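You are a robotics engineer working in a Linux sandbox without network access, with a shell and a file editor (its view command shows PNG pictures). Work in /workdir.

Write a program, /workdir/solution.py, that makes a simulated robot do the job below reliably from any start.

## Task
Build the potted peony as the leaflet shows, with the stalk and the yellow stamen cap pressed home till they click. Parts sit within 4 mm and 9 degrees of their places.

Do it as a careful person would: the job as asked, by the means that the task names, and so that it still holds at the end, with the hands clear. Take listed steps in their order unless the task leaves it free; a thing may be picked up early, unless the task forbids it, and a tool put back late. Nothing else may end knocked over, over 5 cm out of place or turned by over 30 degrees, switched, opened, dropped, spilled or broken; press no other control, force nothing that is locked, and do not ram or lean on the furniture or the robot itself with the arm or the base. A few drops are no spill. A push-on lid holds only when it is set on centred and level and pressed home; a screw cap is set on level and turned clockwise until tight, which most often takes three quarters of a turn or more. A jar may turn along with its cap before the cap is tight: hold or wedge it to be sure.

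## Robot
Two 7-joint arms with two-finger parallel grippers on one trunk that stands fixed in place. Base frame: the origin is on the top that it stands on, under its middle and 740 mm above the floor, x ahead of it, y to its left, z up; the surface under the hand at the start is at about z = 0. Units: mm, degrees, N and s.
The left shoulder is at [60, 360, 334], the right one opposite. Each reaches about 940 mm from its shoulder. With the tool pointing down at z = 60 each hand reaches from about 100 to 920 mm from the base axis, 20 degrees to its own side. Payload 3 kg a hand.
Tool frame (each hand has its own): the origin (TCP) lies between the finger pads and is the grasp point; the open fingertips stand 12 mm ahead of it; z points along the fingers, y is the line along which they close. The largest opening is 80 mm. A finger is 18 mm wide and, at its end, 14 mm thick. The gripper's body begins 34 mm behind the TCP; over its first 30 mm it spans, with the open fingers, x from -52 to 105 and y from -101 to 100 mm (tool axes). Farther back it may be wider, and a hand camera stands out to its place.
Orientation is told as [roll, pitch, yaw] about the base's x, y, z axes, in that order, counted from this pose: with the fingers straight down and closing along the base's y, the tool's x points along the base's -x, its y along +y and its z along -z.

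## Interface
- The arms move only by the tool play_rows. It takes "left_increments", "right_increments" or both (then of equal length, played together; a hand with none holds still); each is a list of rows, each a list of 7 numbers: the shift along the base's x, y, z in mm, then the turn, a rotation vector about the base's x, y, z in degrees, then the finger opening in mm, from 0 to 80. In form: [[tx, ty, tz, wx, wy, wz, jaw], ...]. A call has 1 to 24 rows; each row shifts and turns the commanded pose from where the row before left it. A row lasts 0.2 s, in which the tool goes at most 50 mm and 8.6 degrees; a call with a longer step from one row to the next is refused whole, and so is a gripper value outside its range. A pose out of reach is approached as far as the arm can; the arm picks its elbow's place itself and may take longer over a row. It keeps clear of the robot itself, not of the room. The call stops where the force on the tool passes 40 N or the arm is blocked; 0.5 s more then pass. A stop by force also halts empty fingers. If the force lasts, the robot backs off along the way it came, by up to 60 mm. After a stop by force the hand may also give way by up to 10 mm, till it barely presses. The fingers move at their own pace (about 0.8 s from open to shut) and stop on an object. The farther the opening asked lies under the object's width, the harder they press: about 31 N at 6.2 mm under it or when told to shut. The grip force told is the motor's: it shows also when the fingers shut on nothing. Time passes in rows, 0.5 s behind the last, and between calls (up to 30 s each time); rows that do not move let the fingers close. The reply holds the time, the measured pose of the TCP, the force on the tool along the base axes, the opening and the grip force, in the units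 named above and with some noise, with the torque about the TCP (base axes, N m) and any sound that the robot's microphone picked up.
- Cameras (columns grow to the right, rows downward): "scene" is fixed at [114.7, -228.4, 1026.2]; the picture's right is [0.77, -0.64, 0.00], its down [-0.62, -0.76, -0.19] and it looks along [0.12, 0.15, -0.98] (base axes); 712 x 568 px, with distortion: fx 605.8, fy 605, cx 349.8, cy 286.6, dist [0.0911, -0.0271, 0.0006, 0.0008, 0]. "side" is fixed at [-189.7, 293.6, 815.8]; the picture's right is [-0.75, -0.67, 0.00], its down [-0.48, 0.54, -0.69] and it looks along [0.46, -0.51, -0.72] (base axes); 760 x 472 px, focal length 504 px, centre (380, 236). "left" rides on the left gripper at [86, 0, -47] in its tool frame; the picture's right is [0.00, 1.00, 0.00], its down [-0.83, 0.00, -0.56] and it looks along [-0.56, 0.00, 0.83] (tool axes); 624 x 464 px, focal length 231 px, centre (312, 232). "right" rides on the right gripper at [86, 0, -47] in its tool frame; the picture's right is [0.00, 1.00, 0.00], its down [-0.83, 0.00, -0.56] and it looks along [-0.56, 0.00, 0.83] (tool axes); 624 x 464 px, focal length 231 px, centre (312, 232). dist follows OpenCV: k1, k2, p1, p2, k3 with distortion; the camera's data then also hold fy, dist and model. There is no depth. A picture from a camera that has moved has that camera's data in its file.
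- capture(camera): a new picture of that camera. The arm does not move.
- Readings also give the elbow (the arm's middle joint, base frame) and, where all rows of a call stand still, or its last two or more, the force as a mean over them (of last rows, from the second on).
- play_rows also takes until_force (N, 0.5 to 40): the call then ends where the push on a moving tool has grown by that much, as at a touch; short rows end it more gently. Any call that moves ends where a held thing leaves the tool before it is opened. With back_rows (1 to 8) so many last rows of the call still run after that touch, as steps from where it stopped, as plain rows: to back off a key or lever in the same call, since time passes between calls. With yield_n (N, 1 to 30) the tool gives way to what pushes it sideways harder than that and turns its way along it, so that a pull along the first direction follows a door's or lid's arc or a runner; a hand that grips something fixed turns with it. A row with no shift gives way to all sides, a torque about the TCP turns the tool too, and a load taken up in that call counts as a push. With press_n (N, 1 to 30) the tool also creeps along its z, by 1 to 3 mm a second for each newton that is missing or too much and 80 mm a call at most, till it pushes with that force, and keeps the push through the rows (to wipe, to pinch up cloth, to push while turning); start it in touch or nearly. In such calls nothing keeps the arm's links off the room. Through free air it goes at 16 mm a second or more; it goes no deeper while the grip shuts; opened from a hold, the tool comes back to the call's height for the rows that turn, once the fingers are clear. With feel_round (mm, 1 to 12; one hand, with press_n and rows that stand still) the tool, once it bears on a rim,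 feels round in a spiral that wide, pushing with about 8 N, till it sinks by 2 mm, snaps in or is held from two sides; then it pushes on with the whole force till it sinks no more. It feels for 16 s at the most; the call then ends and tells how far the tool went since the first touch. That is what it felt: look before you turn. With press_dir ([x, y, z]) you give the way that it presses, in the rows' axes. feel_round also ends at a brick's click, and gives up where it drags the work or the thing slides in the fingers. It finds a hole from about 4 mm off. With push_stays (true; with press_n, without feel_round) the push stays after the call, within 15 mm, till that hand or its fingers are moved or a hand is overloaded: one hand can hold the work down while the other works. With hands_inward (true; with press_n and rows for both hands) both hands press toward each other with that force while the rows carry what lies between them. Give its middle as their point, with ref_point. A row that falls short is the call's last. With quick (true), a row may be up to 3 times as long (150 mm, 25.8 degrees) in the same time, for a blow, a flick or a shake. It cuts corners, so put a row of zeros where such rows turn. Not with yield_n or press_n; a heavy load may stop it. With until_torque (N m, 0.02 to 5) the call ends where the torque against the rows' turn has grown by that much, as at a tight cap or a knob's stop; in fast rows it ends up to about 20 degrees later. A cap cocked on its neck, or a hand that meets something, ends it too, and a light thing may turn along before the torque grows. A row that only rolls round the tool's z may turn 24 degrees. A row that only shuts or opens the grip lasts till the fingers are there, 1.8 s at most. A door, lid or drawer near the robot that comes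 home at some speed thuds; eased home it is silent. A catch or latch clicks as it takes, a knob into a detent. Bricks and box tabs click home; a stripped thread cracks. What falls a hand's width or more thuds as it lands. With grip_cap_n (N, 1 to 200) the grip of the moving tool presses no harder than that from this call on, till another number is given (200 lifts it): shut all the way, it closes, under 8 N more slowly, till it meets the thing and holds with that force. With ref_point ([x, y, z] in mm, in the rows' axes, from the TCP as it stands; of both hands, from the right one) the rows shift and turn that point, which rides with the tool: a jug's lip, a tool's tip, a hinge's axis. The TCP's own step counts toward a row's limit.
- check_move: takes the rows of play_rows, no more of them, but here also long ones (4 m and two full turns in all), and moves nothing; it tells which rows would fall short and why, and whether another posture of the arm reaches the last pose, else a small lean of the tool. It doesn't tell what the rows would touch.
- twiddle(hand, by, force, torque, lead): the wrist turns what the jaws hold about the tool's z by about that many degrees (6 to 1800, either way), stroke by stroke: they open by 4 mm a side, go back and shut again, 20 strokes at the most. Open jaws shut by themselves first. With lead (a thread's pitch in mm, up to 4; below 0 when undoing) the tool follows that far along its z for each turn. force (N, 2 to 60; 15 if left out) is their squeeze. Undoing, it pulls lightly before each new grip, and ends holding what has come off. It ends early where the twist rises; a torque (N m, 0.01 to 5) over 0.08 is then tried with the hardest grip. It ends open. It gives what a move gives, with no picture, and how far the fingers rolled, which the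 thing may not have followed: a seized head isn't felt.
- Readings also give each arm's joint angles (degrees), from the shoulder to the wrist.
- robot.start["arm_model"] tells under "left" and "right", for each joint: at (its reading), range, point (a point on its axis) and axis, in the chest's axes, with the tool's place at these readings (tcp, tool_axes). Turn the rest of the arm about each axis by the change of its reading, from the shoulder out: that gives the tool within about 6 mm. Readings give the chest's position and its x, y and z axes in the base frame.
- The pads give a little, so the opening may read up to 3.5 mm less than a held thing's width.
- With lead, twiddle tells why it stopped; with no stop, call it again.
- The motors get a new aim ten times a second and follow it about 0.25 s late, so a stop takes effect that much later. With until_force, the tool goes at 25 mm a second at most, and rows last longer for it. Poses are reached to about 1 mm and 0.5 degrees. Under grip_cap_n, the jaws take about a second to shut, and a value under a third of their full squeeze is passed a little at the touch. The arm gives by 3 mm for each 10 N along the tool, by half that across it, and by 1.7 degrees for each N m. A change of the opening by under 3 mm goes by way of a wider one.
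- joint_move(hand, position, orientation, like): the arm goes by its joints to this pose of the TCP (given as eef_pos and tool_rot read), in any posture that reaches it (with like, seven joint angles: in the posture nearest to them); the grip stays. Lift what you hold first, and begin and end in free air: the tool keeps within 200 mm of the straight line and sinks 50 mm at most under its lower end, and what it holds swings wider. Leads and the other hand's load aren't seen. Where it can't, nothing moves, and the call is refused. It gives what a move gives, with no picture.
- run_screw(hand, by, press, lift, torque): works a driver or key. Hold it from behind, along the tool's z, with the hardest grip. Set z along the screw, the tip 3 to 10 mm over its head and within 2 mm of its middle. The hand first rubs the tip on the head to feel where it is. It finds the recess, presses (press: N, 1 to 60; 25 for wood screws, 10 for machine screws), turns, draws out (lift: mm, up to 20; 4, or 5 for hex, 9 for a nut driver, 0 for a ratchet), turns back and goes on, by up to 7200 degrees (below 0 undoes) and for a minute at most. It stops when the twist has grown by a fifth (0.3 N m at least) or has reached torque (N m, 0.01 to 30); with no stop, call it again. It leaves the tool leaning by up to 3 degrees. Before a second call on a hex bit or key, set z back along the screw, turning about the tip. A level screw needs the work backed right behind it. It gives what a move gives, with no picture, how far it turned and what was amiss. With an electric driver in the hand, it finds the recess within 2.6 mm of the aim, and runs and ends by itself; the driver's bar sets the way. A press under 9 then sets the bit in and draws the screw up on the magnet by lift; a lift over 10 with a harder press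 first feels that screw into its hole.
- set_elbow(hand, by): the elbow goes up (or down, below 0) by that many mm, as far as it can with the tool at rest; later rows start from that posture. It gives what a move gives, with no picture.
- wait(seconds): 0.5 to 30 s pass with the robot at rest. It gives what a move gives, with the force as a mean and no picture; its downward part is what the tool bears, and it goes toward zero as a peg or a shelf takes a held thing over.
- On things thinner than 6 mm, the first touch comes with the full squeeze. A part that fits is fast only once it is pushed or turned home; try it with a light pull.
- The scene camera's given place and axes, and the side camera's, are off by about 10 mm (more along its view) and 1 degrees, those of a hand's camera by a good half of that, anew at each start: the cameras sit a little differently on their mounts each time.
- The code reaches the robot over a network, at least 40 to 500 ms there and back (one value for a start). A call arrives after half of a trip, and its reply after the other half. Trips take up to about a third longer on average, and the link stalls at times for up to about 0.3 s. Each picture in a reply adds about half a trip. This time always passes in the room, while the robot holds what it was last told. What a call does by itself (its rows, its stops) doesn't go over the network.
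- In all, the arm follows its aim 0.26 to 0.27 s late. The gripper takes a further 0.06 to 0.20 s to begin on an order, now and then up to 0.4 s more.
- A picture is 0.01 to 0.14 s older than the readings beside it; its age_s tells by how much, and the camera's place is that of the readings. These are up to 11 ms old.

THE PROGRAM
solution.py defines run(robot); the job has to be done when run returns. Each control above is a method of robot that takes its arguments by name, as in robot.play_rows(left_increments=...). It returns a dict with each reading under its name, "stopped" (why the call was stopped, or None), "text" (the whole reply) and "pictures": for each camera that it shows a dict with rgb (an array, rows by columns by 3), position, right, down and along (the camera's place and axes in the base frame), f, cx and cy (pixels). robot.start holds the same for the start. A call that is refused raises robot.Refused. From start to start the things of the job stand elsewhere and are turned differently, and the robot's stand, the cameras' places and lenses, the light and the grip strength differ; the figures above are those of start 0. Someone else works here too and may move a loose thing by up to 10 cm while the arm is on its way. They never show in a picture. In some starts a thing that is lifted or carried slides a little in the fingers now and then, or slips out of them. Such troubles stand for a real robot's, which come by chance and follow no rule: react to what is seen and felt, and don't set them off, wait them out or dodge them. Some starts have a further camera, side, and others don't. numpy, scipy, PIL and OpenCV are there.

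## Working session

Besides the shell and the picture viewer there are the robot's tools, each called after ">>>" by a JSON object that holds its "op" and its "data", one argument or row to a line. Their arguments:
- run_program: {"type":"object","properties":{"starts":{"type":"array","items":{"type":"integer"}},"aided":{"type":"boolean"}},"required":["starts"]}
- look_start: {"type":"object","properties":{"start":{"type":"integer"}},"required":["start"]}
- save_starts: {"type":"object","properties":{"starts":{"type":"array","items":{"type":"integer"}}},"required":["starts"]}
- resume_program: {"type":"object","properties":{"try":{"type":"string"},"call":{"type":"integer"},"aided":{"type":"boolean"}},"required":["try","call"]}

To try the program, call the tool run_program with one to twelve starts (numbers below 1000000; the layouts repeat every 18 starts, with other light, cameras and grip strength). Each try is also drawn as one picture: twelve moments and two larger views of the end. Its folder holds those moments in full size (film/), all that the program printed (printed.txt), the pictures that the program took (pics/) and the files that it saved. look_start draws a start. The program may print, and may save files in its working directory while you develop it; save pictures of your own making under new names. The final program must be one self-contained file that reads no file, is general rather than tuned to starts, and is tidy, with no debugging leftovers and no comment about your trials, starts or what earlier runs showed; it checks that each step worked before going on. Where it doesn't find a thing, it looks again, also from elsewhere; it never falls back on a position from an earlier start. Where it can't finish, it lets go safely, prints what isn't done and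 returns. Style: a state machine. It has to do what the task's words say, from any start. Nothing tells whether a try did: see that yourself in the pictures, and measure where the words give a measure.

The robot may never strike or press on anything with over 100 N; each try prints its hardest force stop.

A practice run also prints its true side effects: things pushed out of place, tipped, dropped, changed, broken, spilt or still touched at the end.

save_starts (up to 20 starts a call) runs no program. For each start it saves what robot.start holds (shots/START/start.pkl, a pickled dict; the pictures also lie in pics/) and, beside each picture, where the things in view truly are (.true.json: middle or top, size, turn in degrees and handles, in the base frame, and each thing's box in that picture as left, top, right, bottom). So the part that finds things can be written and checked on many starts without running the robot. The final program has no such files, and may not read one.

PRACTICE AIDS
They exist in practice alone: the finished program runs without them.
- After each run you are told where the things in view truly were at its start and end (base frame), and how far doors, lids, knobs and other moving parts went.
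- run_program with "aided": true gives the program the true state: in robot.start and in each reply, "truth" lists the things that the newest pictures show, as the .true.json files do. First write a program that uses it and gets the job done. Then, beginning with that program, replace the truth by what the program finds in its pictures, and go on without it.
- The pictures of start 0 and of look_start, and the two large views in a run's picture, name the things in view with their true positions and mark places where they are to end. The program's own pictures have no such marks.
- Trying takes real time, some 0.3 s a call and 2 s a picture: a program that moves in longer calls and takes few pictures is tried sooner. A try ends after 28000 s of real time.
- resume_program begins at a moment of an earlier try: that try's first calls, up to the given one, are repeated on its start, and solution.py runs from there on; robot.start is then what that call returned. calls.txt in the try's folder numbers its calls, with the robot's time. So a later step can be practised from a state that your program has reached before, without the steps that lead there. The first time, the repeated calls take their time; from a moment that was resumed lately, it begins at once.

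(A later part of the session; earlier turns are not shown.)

```bash
cd /workdir && cat src/40_motion.py
```

```text
# ---------------------------------------------------------------------------------------------------- the room

MAT_HALF = np.array([145, 280])
MAT_TOP = 8
HOLDER = np.array([115, -250, 0])
PEGS = [(5, 85, 0), (85, 70, 0)]
SHIRTS = np.array([(-28, 318, 0), (205, 520, 41)])


def robot_stand():
    base = pose()
    return [cylinder(base, 54, 0, 47), Solid(pose(35 * Z), (30, 30, 35), 12), cylinder(base, 36, 0, 90),
            box(base, (-90, -30, 80), (73, 30, 113)), box(base, (-90, -37, 80), (0, 37, 137)),
            cylinder(base, 24, 0, 1200)]


def walls(mat):
    """The walls and the shelf, and the room behind the robot, which it does not see."""
    return [box(mat, (375, -FAR, 0), (FAR, FAR, FAR)), box(mat, (-FAR, -FAR, 0), (FAR, -635, FAR)),
            box(mat, (170, -FAR, 680), (FAR, FAR, FAR)), box(pose(), (-FAR, -FAR, 0), (-300, FAR, FAR))]


def leaflet_frame(mat):
    return mat @ pose((158, 0, 0)) @ turn(Y, 29.5)


def furniture(mat):
    """What stands round the mat: walls and shelf, the leaflet's stand, the basket, the shirts and the next table."""
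    return walls(mat) + [box(leaflet_frame(mat), (0, -214, 0), (16, 214, 313)),
                         box(mat, (160, -214, 0), (375, 214, 9)), box(mat, (250, -175, 0), (375, 175, 160)),
                         box(mat, (300, -175, 0), (375, 175, 270)),
                         Solid(mat @ pose((131, -480, 33)), (120, 120, 33), 15),
                         box(mat, *SHIRTS), box(mat, (-FAR, 660, 0), (FAR, FAR, 330))]


def table_and_mat(mat):
    return [box(pose(), (-FAR, -FAR, -FAR), (FAR, FAR, 0)), box(mat, (*(-MAT_HALF - 2), 0), (*(MAT_HALF + 2), MAT_TOP)),
            cylinder(mat @ pose(HOLDER), 19, 0, 38)] + [cylinder(mat @ pose(peg), 6, 0, 24) for peg in PEGS]


def beyond_mat(mat, points):
    return (np.abs(apply(inverse(mat), points)[..., :2]) - MAT_HALF).max(-1)


def on_the_ground(mat, points):
    return points * [1, 1, 0] + np.multiply.outer(beyond_mat(mat, points) < 0, MAT_TOP * Z)


def level_under(mat, points):
    """About how high a part that lies at these points has its foot: on the mat or the table, or on the shirts."""
    on_shirts = (np.abs(apply(inverse(mat), points) - SHIRTS.mean(0)) < np.ptp(SHIRTS, axis=0) / 2)[..., :2].all(-1)
    return np.where(on_shirts, SHIRTS[1, 2], MAT_TOP / 2)


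def unseen_parts(mat):
    """What to keep out of before the parts have been found."""
    return [box(mat, (-400, -500, 0), (300, 500, 100)), cylinder(mat @ pose(HOLDER), 40, 0, 235)]


def unknown_room():
    """What to keep out of before the mat has been seen."""
    base = pose()
    return [box(base, (-FAR, -FAR, -FAR), (FAR, FAR, 0)), box(base, (250, -FAR, 0), (FAR, FAR, 270)),
            box(base, (690, -FAR, 0), (FAR, FAR, FAR)), box(base, (-FAR, -FAR, 0), (FAR, -540, FAR)),
            box(base, (485, -FAR, 680), (FAR, FAR, FAR))]


# ---------------------------------------------------------------------------------------------------- moving

ARM_ROOM = 10
TRAVEL_ROOM = 22
TIGHT_ROOM = 9
VIEW_ROOM = 20
SNUG = 0.5
SELF_ROOM = 18
BASE_ROOM = 33
HANGING_LEAN = 35
TOUCH = 3.0
BUMP = 6.0
GIVE = np.array([0.15, 0.15, 0.4])
GENTLE_GRIP = 8.0
FULL_GRIP = 200.0
WIDE_OPEN = 80.0
OPEN_POSTURE = np.array([0, -30, 0, 120, 0, 80, 0.0])
BENDS = np.concatenate([reach * heading(np.arange(0, 360, 30), rise) for reach in (40, 75) for rise in (10, 40, 65)])


@dataclass
class Option:
    """A way to do something: the tool travels to the path's first pose, slides along it, and may go onward."""
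    cost: float
    path: list
    opening: float = WIDE_OPEN
    onward: list = ()
    detail: object = None
    posture: np.ndarray = None


def along(path):
    """Poses on the straight lines through the path, after its first."""
    return [between(a, b, share) for a, b in zip(path, path[1:]) for share in (1 / 3, 2 / 3, 1)]


class Planner:
    """Collision checks and plans for one arm, while all else stays where it is."""

    def __init__(self, arms, hand):
        self.arms, self.hand, self.arm, self.now = arms, hand, arms.kinematics[hand], arms.posture(hand)
        self.solids = Solids(arms.solids())
        self.robot = np.r_[np.r_[arms.spheres(OTHER[hand]), arms.claimed[OTHER[hand]]] + [0, 0, 0, 6], arms.bases]

    def hand_gaps(self, tools, spheres, solids):
        """The least room that spheres on the tool have to the solids, the bases and the other arm, for each pose."""
        centres = riding(np.asarray(tools), spheres)
        return np.minimum(solids.clearances(centres, spheres[:, 3]),
                          sphere_clearances(self.robot, centres, spheres[:, 3]))

    def gaps(self, postures, on_tool, solids):
        """The least room that the arm has to the solids, the other arm and itself, and to lean, for each posture."""
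        centres, radii, links = self.arm.body(postures, on_tool)
        moving = links >= 2
        room = [solids.clearances(centres[:, moving], radii[moving] + ARM_ROOM * (links[moving] < 7)),
                sphere_clearances(self.robot, centres[:, moving], radii[moving])]
        for near, far, least in ((links <= 2, links >= 6, self.arms.self_room[self.hand]), (links <= 2, links == 5, 10),
                                 (links == 5, links == 8, -12)):
            room.append(3 * (least_gaps(centres, radii, near, far) - least))
        if self.arms.must_hang[self.hand]:
            room.append(3 * (HANGING_LEAN - angle_between(self.arm.frames(postures)[:, -1, :3, 2], -Z)))
        return np.min(room, 0)

    def glide(self, posture, path, opening, solids):
        """The postures in which the bare hand slides along the path, or None where it cannot."""
        passed = self.arm.follow(posture, along(path))
        return passed if passed is not None and self.gaps(passed, hand_balls(opening), solids).min() >= SNUG else None

    def bends(self, near, opening, load, solids):
        """Poses with some room, from which the bare hand can slide to this one, and get back with its load."""
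        tools = np.tile(near, (5, len(BENDS), 1, 1))
        tools[..., :3, 3] += np.multiply.outer([0.1, 0.25, 0.5, 0.75, 1], BENDS)
        passed = np.concatenate(tools)
        carried = riding(passed, load), load[:, 3]
        gaps = np.min([self.hand_gaps(passed, hand_balls(opening), self.solids), solids.clearances(*carried) + 4,
                       sphere_clearances(self.arms.bases, *carried) + BASE_ROOM + 4], 0).reshape(5, -1)
        return tools[-1, (gaps.min(0) > SNUG) & (gaps[-1] > 10)]

    def posture_costs(self, postures):
        travel = np.abs(postures - self.now) @ JOINT_LEVERS / 160
        return travel + 1.5 * np.maximum(0, 18 - self.arm.slack(postures)) + np.abs(postures[:, 2]) / 10

    def with_posture(self, option, solids):
        """The option with the best posture to start it in, or None."""
        loaded, bare = self.arms.on_tool(self.hand, option.opening), hand_balls(option.opening)
        goal, steps = option.path[-1], along([*option.path, *option.onward])
        room = self.hand_gaps(steps, bare, solids).min() if steps else PLENTY
        if room < SNUG or self.hand_gaps(option.path[:1], loaded, self.solids)[0] < (5 if steps else VIEW_ROOM):
            return None
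        postures = self.arm.solutions(goal)
        if not len(postures):
            return None
        postures = postures[np.argsort(self.posture_costs(postures))[:60]]
        gaps = self.gaps(postures, bare, solids) if steps else self.gaps(postures, loaded, self.solids)
        costs = option.cost + self.posture_costs(postures) + 0.5 * np.maximum(0, 32 - gaps) + 3 * max(0, 6 - room)
        for k in [k for k in np.argsort(costs) if gaps[k] > (SNUG if steps else 12)][:15:3]:
            if not steps:
                return replace(option, cost=costs[k], posture=postures[k])
            back = self.glide(postures[k], option.path[::-1], option.opening, solids)
            if back is None or self.gaps(back[-1], loaded, self.solids)[0] < 4:
                continue
            on = self.glide(postures[k], [goal, *option.onward], option.opening, solids) if option.onward else back
            if on is not None:
                cramped = max(0, 12 - self.arm.slack(np.r_[back, on]).min())
                return replace(option, cost=costs[k] + 1.5 * cramped, posture=back[-1])
        return None

    def feasible(self, options, solids):
        """The options that the arm can carry out, each with its posture, the likely ones first."""
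        starts, goals = [np.reshape([o.path[k] for o in options], (-1, 4, 4)) for k in (0, -1)]
        likeness = (starts[:, :3, :3] * self.arms.tool(self.hand)[:3, :3]).sum((1, 2))
        order = np.argsort([o.cost for o in options] + np.degrees(np.arccos(np.clip(likeness / 2 - 0.5, -1, 1))) / 18)
        bulk = np.r_[PALM_BALLS, CAMERA_BALLS, WRIST_BALLS]
        for first in range(0, len(order), 40):
            batch = order[first:first + 40]
            free = ((self.hand_gaps(starts[batch], bulk, self.solids) > 5)
                    & (self.hand_gaps(goals[batch], bulk, solids) > 0))
            yield from filter(None, (self.with_posture(options[k], solids) for k in batch[free]))

    def way_into_the_open(self, posture, on_tool):
        """Postures, each a small step on from the one before, that have more and more room."""
        way, room = [posture], self.gaps(posture, on_tool, self.solids)[0]
        for _ in range(10):
            steps = self.arms.random.normal(size=(60, 7)) * (8 + max(room, 0) / 2) / JOINT_LEVERS
            tried = np.clip(way[-1] + steps, self.arm.low + 4, self.arm.high - 4)
            gaps = self.gaps(tried, on_tool, self.solids)
            if gaps.max() > room:
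                way, room = way + [tried[gaps.argmax()]], gaps.max()
            if room > PLENTY - 3:
                break
        return way

    def route(self, goal):
        """Postures that lead to the goal with straight joint moves: two trees grow from the ends till they meet."""
        on_tool, ends, random = self.arms.on_tool(self.hand), [self.now, goal], self.arms.random
        trail = self.arms.trail[self.hand][::-1]
        narrows = np.array(ends + trail)
        least = np.maximum(self.gaps(narrows, on_tool, self.solids) - 2, [-FAR] * 2 + [4] * len(trail))

        def farthest(start, target):
            """How far the straight way from the start to the target is free, as a share of it."""
            shares = np.linspace(0, 1, int(np.abs(target - start) @ JOINT_LEVERS / 24) + 2)
            for first in range(1, len(shares), 24):
                passed = start + shares[first:first + 24, None] * (target - start)
                need = (least + 0.03 * np.abs(passed[:, None] - narrows) @ JOINT_LEVERS).min(1)
                tight = self.gaps(passed, on_tool, self.solids) < np.minimum(need, room)
                if tight.any():
                    return shares[first + tight.argmax() - 1]
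            return 1

        def grow(tree, target, way=None):
            """Adds a branch toward the target to the tree, a list of ways from its root; tells whether it got there."""
            way = way or min(tree, key=lambda w: np.square((w[-1] - target) * JOINT_LEVERS).sum())
            share = farthest(way[-1], target)
            if share > 0:
                tree.append(way + [way[-1] + (share if share == 1 else 0.8 * share) * (target - way[-1])])
            return share == 1

        room = TRAVEL_ROOM
        if farthest(*ends) == 1:
            return [goal]
        trees = [[[end]] for end in ends]
        for tree, end in zip(trees, ends):
            for posture in self.way_into_the_open(end, on_tool)[1:]:
                grow(tree, posture)
        for count in range(220):
            tree, other = trees[count % 2], trees[1 - count % 2]
            if count == 30:
                tree.append([self.now])
                all(grow(tree, posture, tree[-1]) for posture in trail)
            elif count == 70:
                room = TIGHT_ROOM
            if grow(other, tree[-1][-1]):
                way, route = trees[0][-1] + trees[1][-1][::-1], [self.now]
                while len(way) > 1:
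                    way = way[next(k for k in range(len(way) - 1, 0, -1) if k == 1 or farthest(way[0], way[k]) == 1):]
                    route.append(way[0])
                return route[1:]
            about = other[random.integers(len(other))][-1] * 0.7 + 0.3 * random.choice([*ends, OPEN_POSTURE])
            spread = random.uniform(8, 35) * np.array([1, 1, 1, 1, 1.5, 1.2, 1.5])
            tried = np.clip(about + random.normal(size=(12, 7)) * spread, self.arm.low + 6, self.arm.high - 6)
            grow(other, tried[self.gaps(tried, on_tool, self.solids).argmax()])
        return None


class Arms:
    """Both arms: their readings, what stands round them, and their motion."""

    def __init__(self, robot):
        self.robot = robot
        self.reply = robot.start
        self.kinematics = {hand: Kinematics(hand, robot.start) for hand in HANDS}
        self.bases = np.concatenate([moved_balls(arm.foot, arm.link_balls[0]) + [0, 0, 0, BASE_ROOM]
                                     for arm in self.kinematics.values()])
        self.jaws = dict.fromkeys(HANDS, WIDE_OPEN)
        self.mount_error = dict.fromkeys(HANDS, pose())
        self.load = dict.fromkeys(HANDS, np.zeros((0, 4)))
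        self.must_hang = dict.fromkeys(HANDS, False)
        self.claimed = dict.fromkeys(HANDS, np.zeros((0, 4)))
        self.trail = {hand: [] for hand in HANDS}
        self.self_room = dict.fromkeys(HANDS, SELF_ROOM)
        self.out_of_reach = {hand: [] for hand in HANDS}
        self.whim = 0.0
        self.room = unknown_room()
        self.things = {}
        self.way_out = {hand: [] for hand in HANDS}
        self.clicked = self.popped = False
        self.random = np.random.default_rng(0)

    # readings

    def posture(self, hand):
        return np.array(self.reply[hand + "_joint angles"], float)

    def tool(self, hand):
        return tool_pose(self.reply[hand + "_eef_pos"], self.reply[hand + "_tool_rot"])

    def opening(self, hand):
        return self.reply[hand + "_opening"]

    def note(self, reply):
        self.reply, heard = reply, str(reply.get("heard") or "")
        self.clicked |= "snap" in heard or "click" in heard
        self.popped |= "pop" in heard
        return reply["stopped"]

    def spheres(self, hand, loaded=True):
        on_tool = self.on_tool(hand) if loaded else hand_balls(self.opening(hand))
        centres, radii, _ = self.kinematics[hand].body(self.posture(hand), on_tool)
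        return np.c_[centres[0], radii]

    def claim(self, hand, path):
        """Keeps the other arm out of the room that this one will need along the path; None gives the room back."""
        passed = self.kinematics[hand].follow(self.posture(hand), along(path)) if path else None
        self.claimed[hand] = np.zeros((0, 4))
        if passed is not None:
            centres, radii, _ = self.kinematics[hand].body(passed[1::2], self.on_tool(hand))
            self.claimed[hand] = np.concatenate([np.c_[c, radii] for c in centres])

    def on_tool(self, hand, opening=None):
        """Spheres for the hand on its way: with its load, and with no gap between the fingers."""
        opening = self.opening(hand) if opening is None else opening
        gap = [balls((0, -opening / 3, z), (0, opening / 3, z), 3, 12) for z in (0, -20)]
        return np.concatenate([hand_balls(opening), self.load[hand]] + gap)

    def capture(self, hand):
        tool = self.tool(hand)
        fingers = moved_balls(tool, finger_balls(self.opening(hand)))
        blockers = np.r_[fingers, self.spheres(OTHER[hand], loaded=False)]
        picture = Picture(hand, self.robot.capture(camera=hand)["pictures"][hand],
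                          self.mount_error[hand], tool, blockers)
        dbg_picture(picture)  #DBG
        return picture

    # planning

    def solids(self, ignore=()):
        return self.room + robot_stand() + [s for name, shape in self.things.items()
                                            if name not in ignore for s in shape]

    def standing_round(self, ignore):
        """All solids but the first two, which are the table and the mat."""
        return Solids(self.solids(ignore)[2:])

    def start_afresh(self):
        """Drops what the setbacks of one step have taught."""
        self.self_room = dict.fromkeys(HANDS, SELF_ROOM)
        self.out_of_reach = {hand: [] for hand in HANDS}
        self.whim = 0.0

    def can_slide(self, hand, path, opening):
        return Planner(self, hand).glide(self.posture(hand), path, opening, Solids(self.solids())) is not None

    def ranked(self, hand, options, ignore=(), enough=10):
        """Some options that the arm can carry out, each with its posture, the best first.

        The things to ignore count at the first pose only, and so does the load.
        """
        options = [replace(o, cost=o.cost + self.whim * self.random.random()) for o in options
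                   if not any(alike(p, missed) for missed in self.out_of_reach[hand] for p in o.path)]
        found = Planner(self, hand).feasible(options, Solids(self.solids(ignore)))
        return sorted(itertools.islice(found, enough), key=lambda o: o.cost)

    # motion

    def joint_move(self, hand, goal):
        """A straight joint move, in halves where the tool would swing wide or the robot finds it too long."""
        start = self.posture(hand)
        way = self.kinematics[hand].frames(np.linspace(start, goal, 12))[:, -1, :3, 3]
        swing = np.linalg.norm(way - np.linspace(way[0], way[-1], 12), axis=1).max()
        if swing < 110 and min(way[0, 2], way[-1, 2]) - way[:, 2].min() < 25:
            if self.go_to_posture(hand, goal):
                return
            if np.abs(goal - start) @ JOINT_LEVERS < 250:
                self.beware_of(hand, goal)
                raise Refusal("the robot refuses the move")
        self.joint_move(hand, (start + goal) / 2)
        self.joint_move(hand, goal)

    def beware_of(self, hand, posture):
        """Where the robot balks at a tightly folded posture, asks for more room between hand and shoulder."""
        centres, radii, links = self.kinematics[hand].body(posture, hand_balls(self.opening(hand)))
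        room = least_gaps(centres, radii, links <= 2, links >= 6)[0]
        dbg("  beware", hand, room)  #DBG
        if room < PLENTY:
            self.self_room[hand] = max(self.self_room[hand], room + 6)

    def go_to_posture(self, hand, goal):
        """Tells whether the robot made the move."""
        arm = self.kinematics[hand]
        tool = arm.tool(goal)
        _state["from"] = self.posture(hand)  #DBG
        try:
            stopped = self.note(self.robot.joint_move(
                hand=hand, position=tool[:3, 3].tolist(), orientation=tool_angles(tool).tolist(), like=goal.tolist()))
        except self.robot.Refused:
            dbg_joints(hand, goal, self.posture(hand), True)  #DBG
            return False
        dbg_joints(hand, goal, self.posture(hand))  #DBG
        if stopped:
            raise Setback(f"the {hand} arm was stopped on its way: {stopped}")
        if np.linalg.norm(arm.elbow(self.posture(hand)) - arm.elbow(goal)) > 40:
            raise Refusal("the arm took another posture")
        return True

    def travel(self, hand, options):
        """Takes an arm to the start of the first of the ranked options that it can get to."""
        cut_off = []
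        for option in options:
            if len(cut_off) >= 4 or any(np.abs(option.posture - p) @ JOINT_LEVERS < 400 for p in cut_off):
                continue
            route = Planner(self, hand).route(option.posture)
            if route is None:
                dbg("no route")  #DBG
                cut_off.append(option.posture)
                continue
            try:
                for posture in route:
                    self.trail[hand].append(self.posture(hand))
                    self.joint_move(hand, posture)
            except Refusal:
                cut_off.append(option.posture)
                continue
            return option
        if options: dbg("  options", len(options), hand)  #DBG
        raise Refusal("no free way for the arm")

    def rows(self, hand, steps, **limits):
        """Plays steps of shift and turn, with the jaws as last told; tells why they were stopped."""
        rows = [[*map(float, step), self.jaws[hand]] for step in steps]
        for first in range(0, len(rows), 24):
            if self.note(self.robot.play_rows(**{hand + "_increments": rows[first:first + 24]}, **limits)):
                break
        dbg_slid(self, hand)  #DBG
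        return self.reply["stopped"]

    def slide(self, hand, goal, pace=15.0, **limits):
        """Moves the tool in a straight line, by so many mm a row."""
        shift, twist = difference(self.tool(hand), goal)
        count = int(max(np.linalg.norm(shift) / pace, np.linalg.norm(twist) / 5)) + 1
        dbg_slide(self, hand, goal)  #DBG
        stopped = self.rows(hand, [np.r_[shift, twist] / count] * count, **limits)
        if "out of reach" in self.reply["text"]:
            self.beware_of(hand, self.posture(hand))
            self.out_of_reach[hand].append(goal)
        return stopped

    def settle(self, hand, goal):
        """Slides to the goal and takes out what is left of the distance."""
        for _ in range(3):
            stopped = self.slide(hand, goal, 5, until_force=BUMP)
            if stopped:
                raise Setback(f"the {hand} hand was stopped: {stopped}")
            shift, twist = difference(self.tool(hand), goal)
            if np.linalg.norm(shift) < 0.45 and np.linalg.norm(twist) < 0.4:
                return
        if np.linalg.norm(shift) > 2:
            raise Setback(f"the {hand} hand fell short")

    def draw_back(self, hand):
        while self.way_out[hand]:
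            if self.slide(hand, self.way_out[hand].pop(0), 10):
                raise Setback(f"the {hand} hand was stopped as it drew back")

    def rest(self, hand, count=1):
        return self.rows(hand, [np.zeros(6)] * count)

    def set_jaws(self, hand, opening):
        if opening != self.jaws[hand] or opening > self.opening(hand) + 2:
            self.jaws[hand] = float(opening)
            self.rest(hand)

    def shut(self, hand, grip):
        """Shuts the fingers; for a shallow grip gently, and with their tips pressed down as far as they go."""
        limits = dict(grip_cap_n=GENTLE_GRIP, press_n=TOUCH) if grip.shallow else dict(grip_cap_n=FULL_GRIP)
        rows = [[0.0] * 6 + [jaws] for jaws in [self.jaws[hand]] * 5 * grip.shallow + [0.0, 0.0]]
        self.jaws[hand] = 0.0
        self.note(self.robot.play_rows(**{hand + "_increments": rows}, **limits))
        self.rest(hand)
        force = np.array(self.reply[hand + "_force"])
        if np.linalg.norm(force) > BUMP:
            # A part that has swung between the fingers bears on the ground: the hand gives way.
            dbg("  gives way", force)  #DBG
            self.slide(hand, shifted(self.tool(hand), np.clip(force * GIVE, -8, 8)), 2)

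    def go_home(self, hand):
        homes = [Option(k, [tool_pose((x, SIDE[hand] * y, z), (0, 0, 0))])
                 for k, (x, y, z) in enumerate([(360, 370, 400), (400, 330, 420), (420, 380, 380)])]
        if all(np.linalg.norm(self.tool(hand)[:3, 3] - home.path[0][:3, 3]) > 5 for home in homes):
            self.travel(hand, self.ranked(hand, homes))
        self.trail[hand].clear()
        if not len(self.load[hand]):
            self.set_jaws(hand, WIDE_OPEN)

    def park(self, hand):
        """Takes the arm out of the way; where the other one bars its way, that one goes first."""
        try:
            self.go_home(hand)
        except Refusal:
            self.go_home(OTHER[hand])
            self.go_home(hand)

    def look(self, hand, views):
        """Takes a picture from the first of the ranked views that the arm can get to."""
        self.travel(hand, views)
        self.rest(hand)
        return self.capture(hand)
```

```bash
cd /workdir && ls runs/042_start84/pics | grep png | awk '{printf "%s ", $0}' | cut -c1-3000; echo; awk '$4=="capture"{n++; if ($1>=500) printf "%d:call%d ", n, $1}' runs/042_start84/calls.txt; echo; cat tmp/t_stag.py | head -50
```

```text
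000_left.png 000_right.png 000_scene.png 000_side.png 006_left.png 009_right.png 014_left.png 018_left.png 021_left.png 025_left.png 028_left.png 032_left.png 036_left.png 039_left.png 046_right.png 049_right.png 053_right.png 056_right.png 060_right.png 063_right.png 068_right.png 072_right.png 077_right.png 084_right.png 091_right.png 095_right.png 099_right.png 114_left.png 117_left.png 135_left.png 141_left.png 146_left.png 150_left.png 155_left.png 170_right.png 176_right.png 192_right.png 196_right.png 199_right.png 203_right.png 208_right.png 223_left.png 227_left.png 242_left.png 246_left.png 250_left.png 253_left.png 258_left.png 278_right.png 281_right.png 295_right.png 299_right.png 305_left.png 310_left.png 316_left.png 330_right.png 336_right.png 350_right.png 353_right.png 358_left.png 361_left.png 365_left.png 381_right.png 386_right.png 401_right.png 406_right.png 410_right.png 414_right.png 419_right.png 434_left.png 439_left.png 453_left.png 457_left.png 461_right.png 464_right.png 471_left.png 486_right.png 494_right.png 509_right.png 512_right.png 519_right.png 525_right.png 531_right.png 536_right.png 542_left.png 545_left.png 548_left.png 551_left.png 557_right.png 560_right.png 563_right.png 566_right.png 569_right.png 572_right.png 581_left.png 584_left.png 593_right.png 602_left.png 605_left.png 616_right.png 627_left.png 630_left.png 641_right.png 660_left.png 663_left.png 666_left.png 669_left.png 674_right.png 677_right.png 680_right.png 683_right.png 686_right.png 689_right.png 698_right.png 712_left.png 715_left.png 718_left.png 721_left.png 727_right.png 731_right.png 734_right.png 737_right.png 740_right.png 744_right.png 752_right.png 773_left.png 776_left.png 779_left.png 782_left.png 787_right.png 790_right.png 793_right.png 796_right.png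 

85:call503 86:call506 87:call509 88:call512 89:call515 90:call518 91:call526 92:call529 93:call538 94:call546 95:call549 96:call560 97:call570 98:call573 99:call584 100:call602 101:call605 102:call608 103:call611 104:call616 105:call619 106:call622 107:call625 108:call628 109:call631 110:call639 111:call653 112:call656 113:call659 114:call662 115:call668 116:call671 117:call674 118:call677 119:call680 120:call684 121:call692 122:call710 123:call713 124:call716 125:call719 126:call724 127:call727 128:call730 129:call733 
import json,sys
exec(open('/workdir/tmp/lib.py').read())
dbg=dbg_fit=lambda *a:None
def load(run):
    out=[]
    for f in sorted(glob.glob(run+'/pics/*_[lr]*.png')):
        n=int(f.split('/')[-1][:3])
        if not n: continue
        j=json.load(open(f[:-3]+'json')); j['rgb']=np.ascontiguousarray(cv2.imread(f)[:,:,::-1])
        R=Rotation.from_matrix(np.array([j['right'],j['down'],j['along']]).T).as_matrix()
        tool=pose(j['position'],R)@inverse(LENS)
        p=Picture('left' if 'left' in f else 'right',j,pose(),tool,moved_balls(tool,finger_balls(80.))); p.n=n; out.append(p)
    err=calibrate(out[:18])
    for p in out: p.camera=p.tool@LENS@err[p.hand]
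    return out
if __name__=='__main__':
  for s,pot in [a for a in ((56,(345,0,8)),(60,(448,93,8)),(70,(377,-3,8))) if str(a[0]) in sys.argv]:
    P=load('/workdir/runs/040_start%d'%s)[26:]
    for a,b in zip(P,P[1:]):
        if a.hand!=b.hand or b.n-a.n>10: continue
        r=[]
        for name in 'large leaf spray','small leaf spray':
            seat=pose(pot)@pose(seat_height(name)*Z)
            ok=all(p.shows(seat[None,:3,3]).all() and np.linalg.norm(p.eye-seat[:3,3])<300 for p in (a,b))
            f=PARTS[name].shape.fit([a,b],[seat],(4,4,8)) if ok else None
            r.append(None if f is None else round(azimuth_of(f[:3,0])%120))
        if any(x is not None for x in r): print(s,a.n,b.n,r,end=' | ')
    print()
```

```bash
cd /workdir && cat src/36_parts.py
```

```text
# ---------------------------------------------------------------------------------------------------- the parts

@dataclass
class Grip:
    """How the fingers take a part: the tool's pose in the part's frame before and after they shut."""
    cost: float
    taken: np.ndarray
    held: np.ndarray
    opening: float
    width: float
    shallow: bool = False
    must_hang: bool = False

    def standing(self, lean):
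        """The part's pose with its foot on the ground, leaning so far that the hand, on the side of +x, rises."""
        return pose(lean / 7 * Z) @ turn(Y, -float(lean)) @ turn(Z, -azimuth_of(-self.held[:3, 2]))

    @property
    def by_the_foot(self):
        return self.held[2, 2] > 0.5

    def fits(self, opening):
        return abs(opening - self.width) < 3.5 + 0.15 * self.width


@dataclass(eq=False)
class Kind:
    """A sort of part. Its length is that of its hub; its sight, the elevations from which the hub shows."""
    colour: str
    length: float
    radius: float
    shape: Shape
    bulk: list
    grips: list
    sight: tuple = (15, 25, 35)
    rolls: bool = False
    underside: Shape = None
    foot_grips: list = ()

    @property
    def height(self):
        return max(s.at[2, 3] + s.half[2] for s in self.bulk)

    def solids(self, place, slop=0.0):
        return [Solid(place @ s.at, (s.half[0], s.half[1], s.half[2] + slop), s.radius + slop) for s in self.bulk]

    def middle(self, place):
        return apply(place, self.length / 2 * Z)

    def footprint(self, points):
        """How far points lie outside of the part, as seen from above; a long one lies along x."""
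        if self is STALK:
            return np.hypot(np.maximum(np.abs(points[..., 0]) - self.length / 2, 0), points[..., 1]) - self.radius
        if not self.shape.folds:
            return np.hypot(points[..., 0], points[..., 1]) - self.radius
        margin = self.shape.whole.points[len(self.shape.core.points):, :2].reshape(self.shape.folds, -1, 2)
        blades = [cv2.convexHull(np.r_[blade, [[0, 0]]].astype(np.float32)) for blade in margin]
        return np.reshape([-max(cv2.pointPolygonTest(blade, point, True) for blade in blades)
                           for point in points[..., :2].reshape(-1, 2).tolist()], points.shape[:-1])

    def spheres(self):
        """Spheres that cover the part."""
        if self.radius < 10:
            return balls(4 * Z, (self.length - 4) * Z, int(self.length / 14) + 1, self.radius + 4)
        size = min(self.height / 2 + 1, 18)
        levels = np.linspace(self.height - size + 3, size, int(self.height / size / 1.5) or 1)
        centres = np.concatenate([np.r_[circle(self.radius + 5 - size, z, 12), [z * Z]] for z in levels])
        return np.c_[centres, np.full(len(centres), size)]


def side_grips(place, roll, spins, opening, width, leans=(0, 12, 21, 28, 35, 44, 51, 56)):
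    """The fingers shut on two sides; the tool may lean about the line along which they shut."""
    tools = [(abs(lean) / 1.5,
              turn(Z, float(spin)) @ pose(place, DOWN) @ turn(Z, float(roll + flip)) @ turn(Y, float(lean)))
             for spin in spins for flip in (0, 180) for lean in {*leans, *np.negative(leans)}]
    return [Grip(cost, tool, tool, opening, width) for cost, tool in tools]


def awkward(grips):
    return [replace(grip, cost=grip.cost + 40) for grip in grips]


def from_below(grips, length=0.0):
    """The same grips on the other end of a part of this length."""
    other_end = end_for_end(pose(), length)
    return [replace(grip, taken=other_end @ grip.taken, held=other_end @ grip.held) for grip in grips]


def foot_grips(radius, depth):
    """The fingertips on the hub of an overturned part; on a very low hub they hold only while they point down."""
    grips = side_grips((FINGERTIP - depth) * Z, 0, ALL_ROUND, 2 * radius + 8, 2 * radius, (0,))
    return [replace(grip, shallow=True, must_hang=depth < 3) for grip in from_below(grips)]


def rim_grips(place, lean, settled):
    """One finger in the bowl and one outside; the ring swings round till its petals lie flat between them."""
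    grips = []
    for spin, roll, sideways in itertools.product(np.arange(0, 360, 15.0), (90.0, -90.0), (0.0, -28.0, 28.0)):
        fingers = pose(rotation=DOWN) @ turn(Z, roll) @ turn(Y, sideways)
        tools = [turn(Z, spin) @ pose(place) @ turn(Y, angle) @ fingers
                 for angle in (lean - abs(sideways) / 7, settled)]
        grips.append(Grip(2 * abs(sideways), *tools, 28, 11))
    return grips


def lying_grips(kind, place):
    """Grips on a part that lies on its side: slanting from its top end, or on its two ends."""
    upward = turn(Z, azimuth_of(place[2, :3]))
    ends = [pose()] + [end_for_end(pose(), kind.length)] * (kind is SLEEVE)
    grips = []
    for slant, flip, inset, end in itertools.product((43, 47, 55, 61, 66, 78, 90), (0.0, 180.0), (2, 5, 8), ends):
        corner = pose((1 - kind.radius, 0, kind.length - inset)) @ turn(Y, float(slant)) @ pose(rotation=DOWN)
        tool = corner @ pose((-9 * (slant < 90), 0, -FINGERTIP)) @ turn(Z, flip)
        grips.append(Grip(abs(slant - 47) / 3 + 2 * abs(inset - 4), upward @ end @ tool, tool, 2 * kind.radius + 14,
                          2 * kind.radius))
    flat = on_its_side(kind, kind.radius * Z, 0) @ turn(Z, 180.0)
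    for grip in awkward(side_grips((0, 0, 17.5), 90, [0], kind.length + 18, kind.length)) * (kind is not STALK):
        grips.append(replace(grip, taken=upward @ inverse(flat) @ grip.taken, held=inverse(flat) @ grip.held))
    return grips


def grips_at(kind, place):
    return kind.foot_grips if overturned(place) else lying_grips(kind, place) if lies(place) else kind.grips


def attitudes(kind, grip):
    """The poses, each with a cost, in which the grip can set the part down with the hand clear of the ground."""
    standing = [(lean, grip.standing(lean)) for lean in (0, 8, 15)] * (kind is not STALK)
    lying = [(60 + 3 * drop, on_its_side(kind, (kind.radius + drop) * Z, 0) @ turn(Z, 180.0) @ grip.standing(0))
             for drop in (0, 10)] * kind.rolls
    hand = moved_balls(grip.held, hand_balls(grip.opening))
    return [(cost, place) for cost, place in standing + lying
            if (apply(place, hand[:, :3])[:, 2] - hand[:, 3]).min() > 1]


def hub(radius, top, wall_from):
    return rim(radius, top - 0.4, 1) + rim(BORE, top - 0.3, 1, False) + wall(radius, wall_from, top)


def underside(radius, far_edges, folds=0):
    core = rim(radius, 0.4, -1) + rim(BORE, 0.3, -1, False)
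    return Shape(core, core + far_edges, folds)


def spray(margin, grip_at, width):
    reach, half_width = margin[-1][0], max(point[1] for point in margin)
    blades = [Solid(turn(Z, 120.0 * k) @ pose((0.6 * reach, 0, 13)), (0.4 * reach - half_width, 0, 8), half_width + 1)
              for k in range(3)]
    core, edges = hub(7.2, 16, 5), leaves(margin, 3)
    return Kind("green", 16, reach, Shape(core, core + edges, 3), blades + [cylinder(pose(), 9, 0, 16)],
                side_grips((grip_at, 0, 20), 0, (0, 120, 240), width + 20, width), (20, 30, 40),
                underside=underside(7.2, edges, 3), foot_grips=foot_grips(7.2, 4))


def petal_ring(colour, inner, outer, grips, sight):
    """A bowl of two layers of petals, each given by the radius and the height of its rim."""
    core = hub(7.4, 16, 7)
    bulk = [cylinder(pose(), 0.65 * outer[0], 0, 12), cylinder(pose(), outer[0] + 1.5, 12, inner[1] + 1)]
    return Kind(colour, 16, outer[0], Shape(core, core + rim(*inner, 1, slack=0.8) + rim(*outer, 1, slack=0.8)),
                bulk, grips, sight, underside=underside(7.4, rim(*outer, -1, slack=0.8)),
                foot_grips=foot_grips(7.4, 1.5))


def plain(outline):
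    return Shape(outline, outline)


def stalk_tip(top, bare):
    """The stalk's upper end at this height, with so much of it bare."""
    return rim(3.9, top - 1.8, 1) + rim(2.5, top, 1, False) + wall(3.85, top - bare, top - 1)


BORE = 4.65
ALL_ROUND = range(0, 180, 15)
SOCKET_MOUTH, SOCKET_FLOOR, COLLAR_TOP = 65, 36, 56.5
SOCKET = rim(6, SOCKET_MOUTH, 1, False) + rim(9.2, 64.4, 1)
FOOT, TIP = rim(3.9, 1.5, -1) + wall(3.85, 1, 30), stalk_tip(210, 25)
SHAFT = wall(3.85, 30, 50) + rim(7.2, 55, 1, slack=0.5) + wall(3.85, 62, 150)
STALK_FOOT = Shape(FOOT, FOOT + SHAFT)

POT = Kind("green", 0, 44, Shape(SOCKET, SOCKET + rim(44.25, 70, 1, False, 0.3) + rim(48, 69, 1, slack=0.3)),
           [cylinder(pose(), 42, 0, 35), cylinder(pose(), 45, 35, 56), cylinder(pose(), 49.5, 56, 71)], [])
STALK = Kind("green", 210, 4, Shape(TIP, TIP + wall(3.85, 150, 185) + SHAFT), [cylinder(pose(), 4, 0, 210)],
             side_grips((0, 0, 200), 0, ALL_ROUND, 30, 7.5, (0, 15)), (20, 30, 40), True)
SLEEVE = Kind("green", 25, 7, plain(tube(7, BORE, 0.2, 24.7)), [cylinder(pose(), 7, 0, 25)],
              side_grips((0, 0, 20.5), 0, ALL_ROUND, 32, 13.5), rolls=True)
CAP_BODY = rim(7.8, 17, 1) + wall(7.8, 0, 17) + rim(7.7, 0.2, -1)
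CAP_GRIPS = (side_grips((0, 0, 23), 0, ALL_ROUND, 32, 15, (0, 12, 21))
             + side_grips((0, 0, 20), 0, ALL_ROUND, 32, 15, (28, 35, 44, 51, 56)))
CAP = Kind("yellow", 20, 8, Shape(CAP_BODY, CAP_BODY + rim(7.8, 8.7, 0, slack=0.5) + rim(4.5, 0, -1, False)),
           [cylinder(pose(), 8, 0, 20)], CAP_GRIPS, rolls=True, foot_grips=from_below(CAP_GRIPS, 20))
LARGE_SPRAY = spray([(7, 1.8, 5.7), (19.9, 9.8, 11.3), (32.8, 15.9, 16.1), (45.7, 16.9, 19.1), (58.6, 11.7, 19.7),
                     (71.5, 0, 18.1)], 42, 34)
SMALL_SPRAY = spray([(7, 1.6, 4.8), (16, 7.4, 10.7), (25, 11.7, 15.4), (34, 12.3, 18.4), (43, 8.6, 19.1),
                     (52, 0, 17.6)], 31, 25)
SEPAL = [(8, 1.6, 7), (11.7, 4.3, 9.7), (15.5, 5.7, 11.7), (19.2, 5.5, 12.9), (22.9, 3.9, 13), (26.6, 0, 11.9)]
CALYX = Kind("green", 14, 26.6, Shape(hub(8.3, 14.3, 2), hub(8.3, 14.3, 2) + leaves(SEPAL, 5), 5),
             [cylinder(pose(), 27, 0, 15)], side_grips((3, 0, 17.5), 90, range(0, 360, 72), 66, 45)
             + awkward(side_grips((23, 0, 17.5), 0, range(0, 360, 72), 26, 11)), (20, 30, 40),
             underside=underside(8.3, leaves(SEPAL, 5), 5), foot_grips=foot_grips(8.3, 5.5))
LARGE_RING = petal_ring("pale", (47.5, 31.5), (52.5, 26.3), rim_grips((45, 0, 30), 31, 48), (27, 33, 39))
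MEDIUM_RING = petal_ring("pink", (37.75, 31), (42.75, 25.2), rim_grips((36, 0, 30.5), 26, 43), (36, 40, 45))
SMALL_RING = petal_ring("pink", (25, 25.8), (27.75, 21.5), side_grips((0, 0, 24), 0, ALL_ROUND, 72, 53.5), (36, 42, 48))

# In the leaflet's order.
PARTS = {"pot": POT, "stalk": STALK, "large leaf spray": LARGE_SPRAY, "lower sleeve": SLEEVE,
         "small leaf spray": SMALL_SPRAY, "upper sleeve": SLEEVE, "calyx": CALYX, "large petal ring": LARGE_RING,
         "medium petal ring": MEDIUM_RING, "small petal ring": SMALL_RING, "stamen cap": CAP}
TIP_HEIGHT = SOCKET_FLOOR + STALK.length


def seat_height(name):
    """How high over the pot's bottom the part's foot belongs."""
    if name == "stalk":
        return SOCKET_FLOOR
    below = list(PARTS)[2:list(PARTS).index(name)]
    return SOCKET_FLOOR + COLLAR_TOP + sum(PARTS[other].length for other in below)


def guide_for(name):
    """What the part is lined up with: the pot's socket, or the bare end of the stalk."""
    return POT.shape if name == "stalk" else plain(stalk_tip(TIP_HEIGHT, min(TIP_HEIGHT - seat_height(name), 35)))
```

```bash
cd /workdir && cat > tmp/mont84.py <<'E'
import cv2,numpy as np,glob,sys
def mont(run,ns,out,cols=4,s=0.62):
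    ims=[]
    for n in ns:
        f=glob.glob(f'{run}/pics/{n:03d}_[lr]*.png')[0]
        im=cv2.resize(cv2.imread(f),None,fx=s,fy=s,interpolation=cv2.INTER_AREA)
        cv2.putText(im,f.split('/')[-1],(4,14),0,0.5,(0,255,255),1)
        ims.append(im)
    while len(ims)%cols: ims.append(0*ims[0])
    cv2.imwrite(out,np.vstack([np.hstack(ims[k:k+cols]) for k in range(0,len(ims),cols)]))
if __name__=='__main__':
    mont(sys.argv[1],[int(a) for a in sys.argv[3:]],sys.argv[2])
E
python3 tmp/mont84.py runs/042_start84 tmp/m84a.png 531 536 581 584 593 602 605 616 627 630 641 686 689 698 740 744 752 787 790 793
```

```text
(no output)
```

View /workdir/tmp/m84a.png

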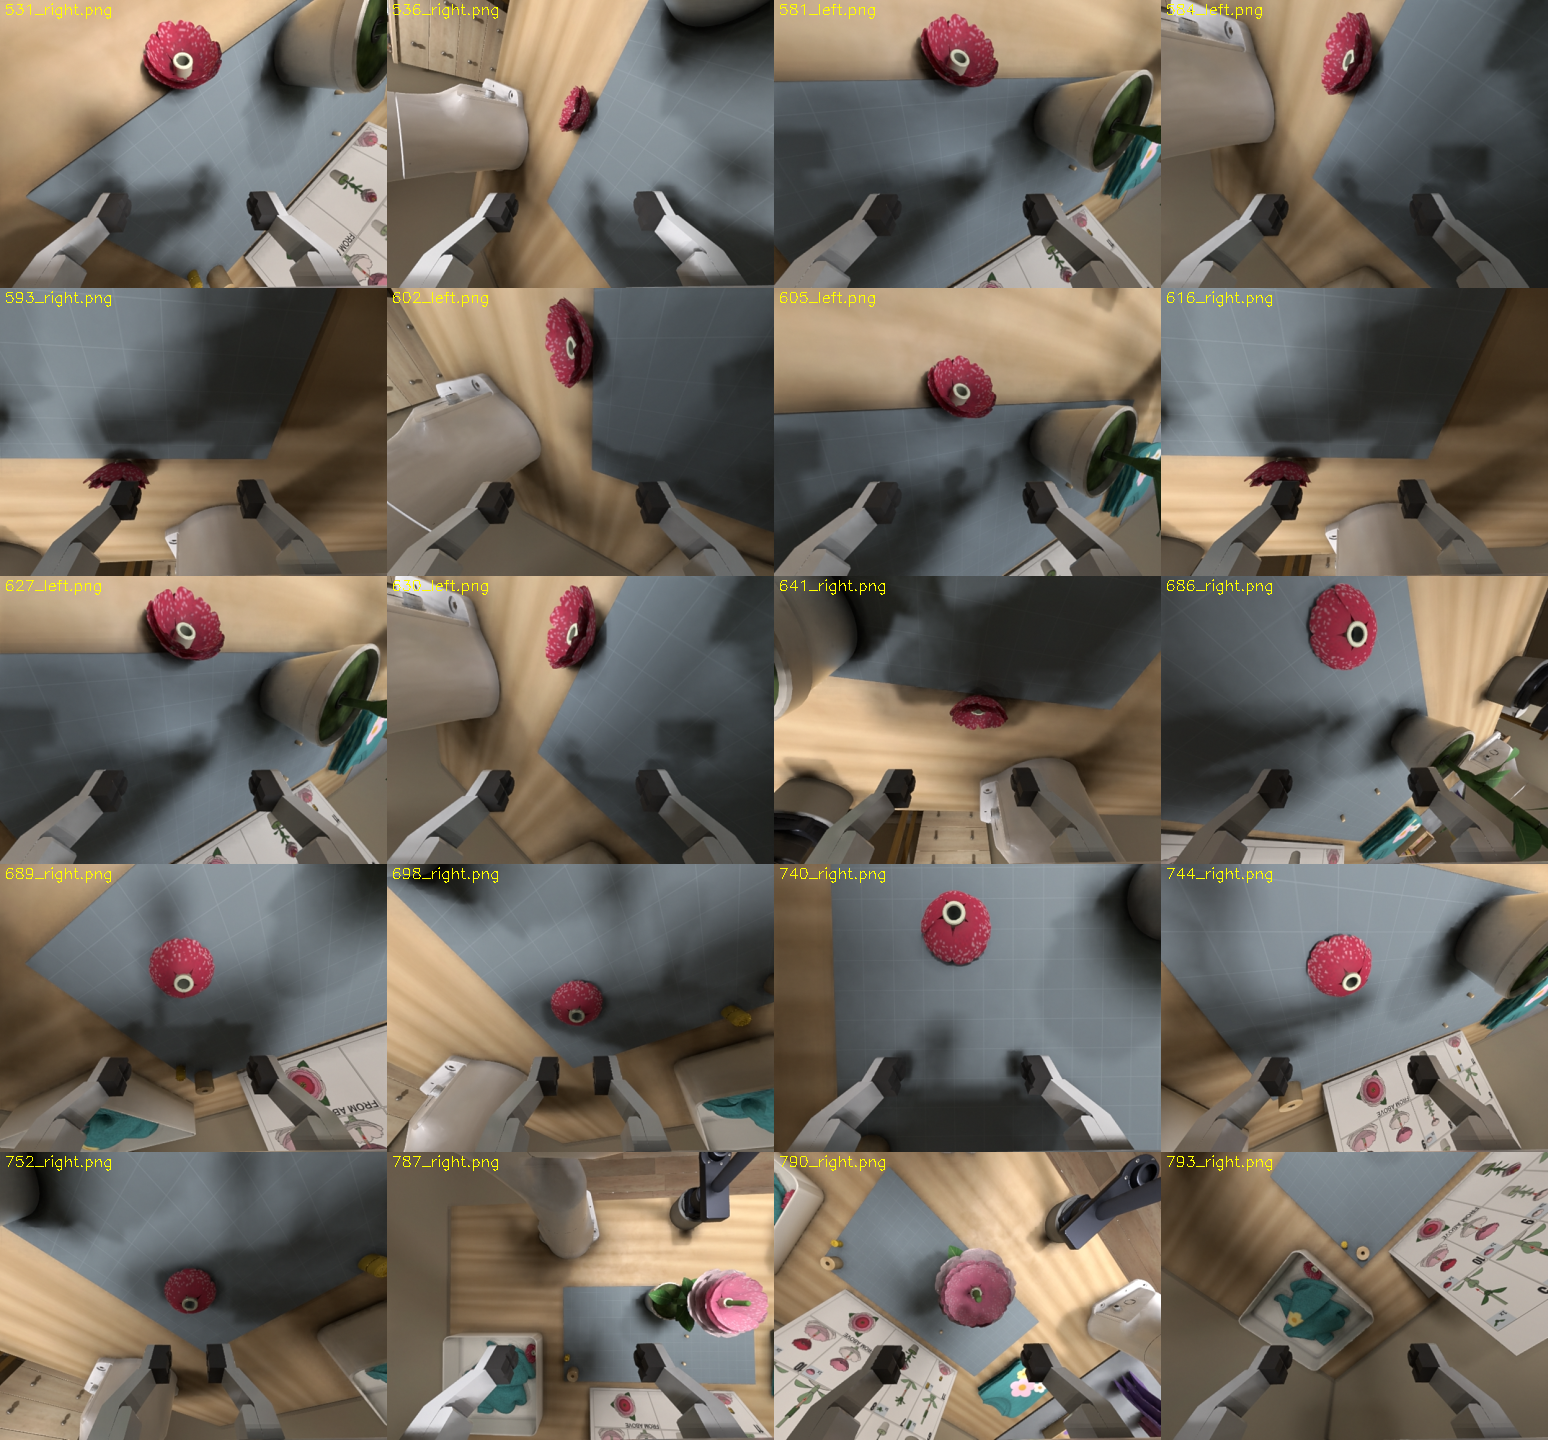

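```bash
cd /workdir && grep -n "def still_at" -A16 src/34_outline.py; grep -h "foot_grips(2\|foot_grips=" -r tmp/src_* runs/0[23]*/solution.py 2>/dev/null | sort | uniq -c | cut -c1-170; wc -l tmp/fake2.py; grep -l "left the tool\|not in the fingers" runs/*/printed.txt | wc -l; for f in $(grep -l "left the tool\|not in the fingers\|drew back" runs/0[2-4]*/printed.txt); do echo "$f: $(grep -h "left the tool\|not in the fingers\|drew back" $f | grep -v '^ ' | cut -d: -f1 | sort | uniq -c | tr -s ' ' | tr '\n' ';' | cut -c1-100) $(grep -h 'peony is built\|Not done' $f | cut -c1-30)"; done
```

```text
178:    def still_at(self, picture, place):
179-        """Whether the picture gives no cause to doubt that the thing is at this place."""
180-        nearest = best_shift(self.whole, [picture], place, (2, 2, 0))[1]
181-        total, count = agreement(self.whole, [picture], nearest[None])
182-        dbg("  still at", total / np.maximum(count, 1), count, nearest[:3, 3] - place[:3, 3])  #DBG
183-        return count[0] < 25 or total[0] > 0.3 * count[0]
184-
185-
     51                 bulk, grips, sight, underside=underside(7.4, rim(*outer, -1, slack=0.8)), foot_grips=foot_grips(7.4, 1.5))
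      7                 bulk, grips, sight, underside=underside(7.4, rim(*outer, -1, slack=0.8)), foot_grips=foot_grips(7.4, 3))
      2                 foot_grips=foot_grips(7.4, 1.5))
     60                 underside=underside(7.2, edges, 3), foot_grips=foot_grips(7.2, 4))
     60              underside=underside(8.3, leaves(SEPAL, 5), 5), foot_grips=foot_grips(8.3, 5.5))
     60            [cylinder(pose(), 8, 0, 20)], CAP_GRIPS, rolls=True, foot_grips=from_below(CAP_GRIPS, 20))
65 tmp/fake2.py
25
runs/020_start5/printed.txt:  1 [273.9 c139] STOPPED play_rows stopped in row 5 (left hand); 1 [330.9 c166] STOPPED joint_move st 
runs/021_start36/printed.txt:  1 [328.1 c163] STOPPED joint_move stopped (left hand); 1 [759.3 c388] STOPPED play_rows stopped in  The peony is built.
runs/022_start8/printed.txt:  1 [280.6 c134] STOPPED joint_move stopped (left hand); 1 probe calyx the left arm was stopped on it 
runs/023_start42/printed.txt:  1 [1231.7 c626] STOPPED play_rows stopped in row 2 (right hand); The peony is built.
runs/025_start17/printed.txt:  1 [710.2 c414] STOPPED joint_move stopped (left hand); 1 [785.2 c464] STOPPED play_rows stopped in  The peony is built.
runs/025_start9/printed.txt:  1 [965.1 c498] STOPPED joint_move stopped (right hand); 1 calyx; The peony is built.
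runs/028_start48/printed.txt:  1 medium petal ring; The peony is built.
runs/028_start54/printed.txt:  1 [1016.9 c481] STOPPED joint_move stopped (right hand); 1 [1121.4 c537] STOPPED joint_move stopped Not done: small petal ring, st
runs/028_start69/printed.txt:  1 [1114.0 c580] STOPPED play_rows stopped in row 2 (right hand); 1 [1439.0 c719] STOPPED joint_move The peony is built.
runs/030_start48/printed.txt:  1 [642.2 c321] STOPPED joint_move stopped (left hand); 1 calyx; Not done: calyx, large petal r
runs/030_start54/printed.txt:  1 [1035.6 c471] STOPPED play_rows stopped in row 3 (left hand); 1 [578.9 c275] STOPPED joint_move s The peony is built.
runs/032_start5/printed.txt:  1 <run_path>.Setback; 1 [359.0 c175] STOPPED joint_move stopped (right hand); 
runs/034_start5/printed.txt:  1 [346.5 c36] STOPPED play_rows stopped in row 9 (left hand); 
runs/035_start5/printed.txt:  1 [379.3 c57] STOPPED play_rows stopped in row 2 (left hand); 
runs/036_start54/printed.txt:  1 [1207.9 c74] STOPPED joint_move stopped (left hand); 1 [1315.9 c129] STOPPED play_rows stopped in 
runs/038_start54/printed.txt:  1 [1143.4 c48] STOPPED play_rows stopped in row 4 (left hand); 1 [1180.0 c69] STOPPED play_rows sto 
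runs/039_start54/printed.txt:  1 [1169.8 c64] STOPPED play_rows stopped in row 4 (left hand); 1 [1257.9 c120] STOPPED play_rows st 
runs/042_start71/printed.txt:  1 calyx; The peony is built.
runs/042_start84/printed.txt:  3 small petal ring; Not done: small petal ring, st
```

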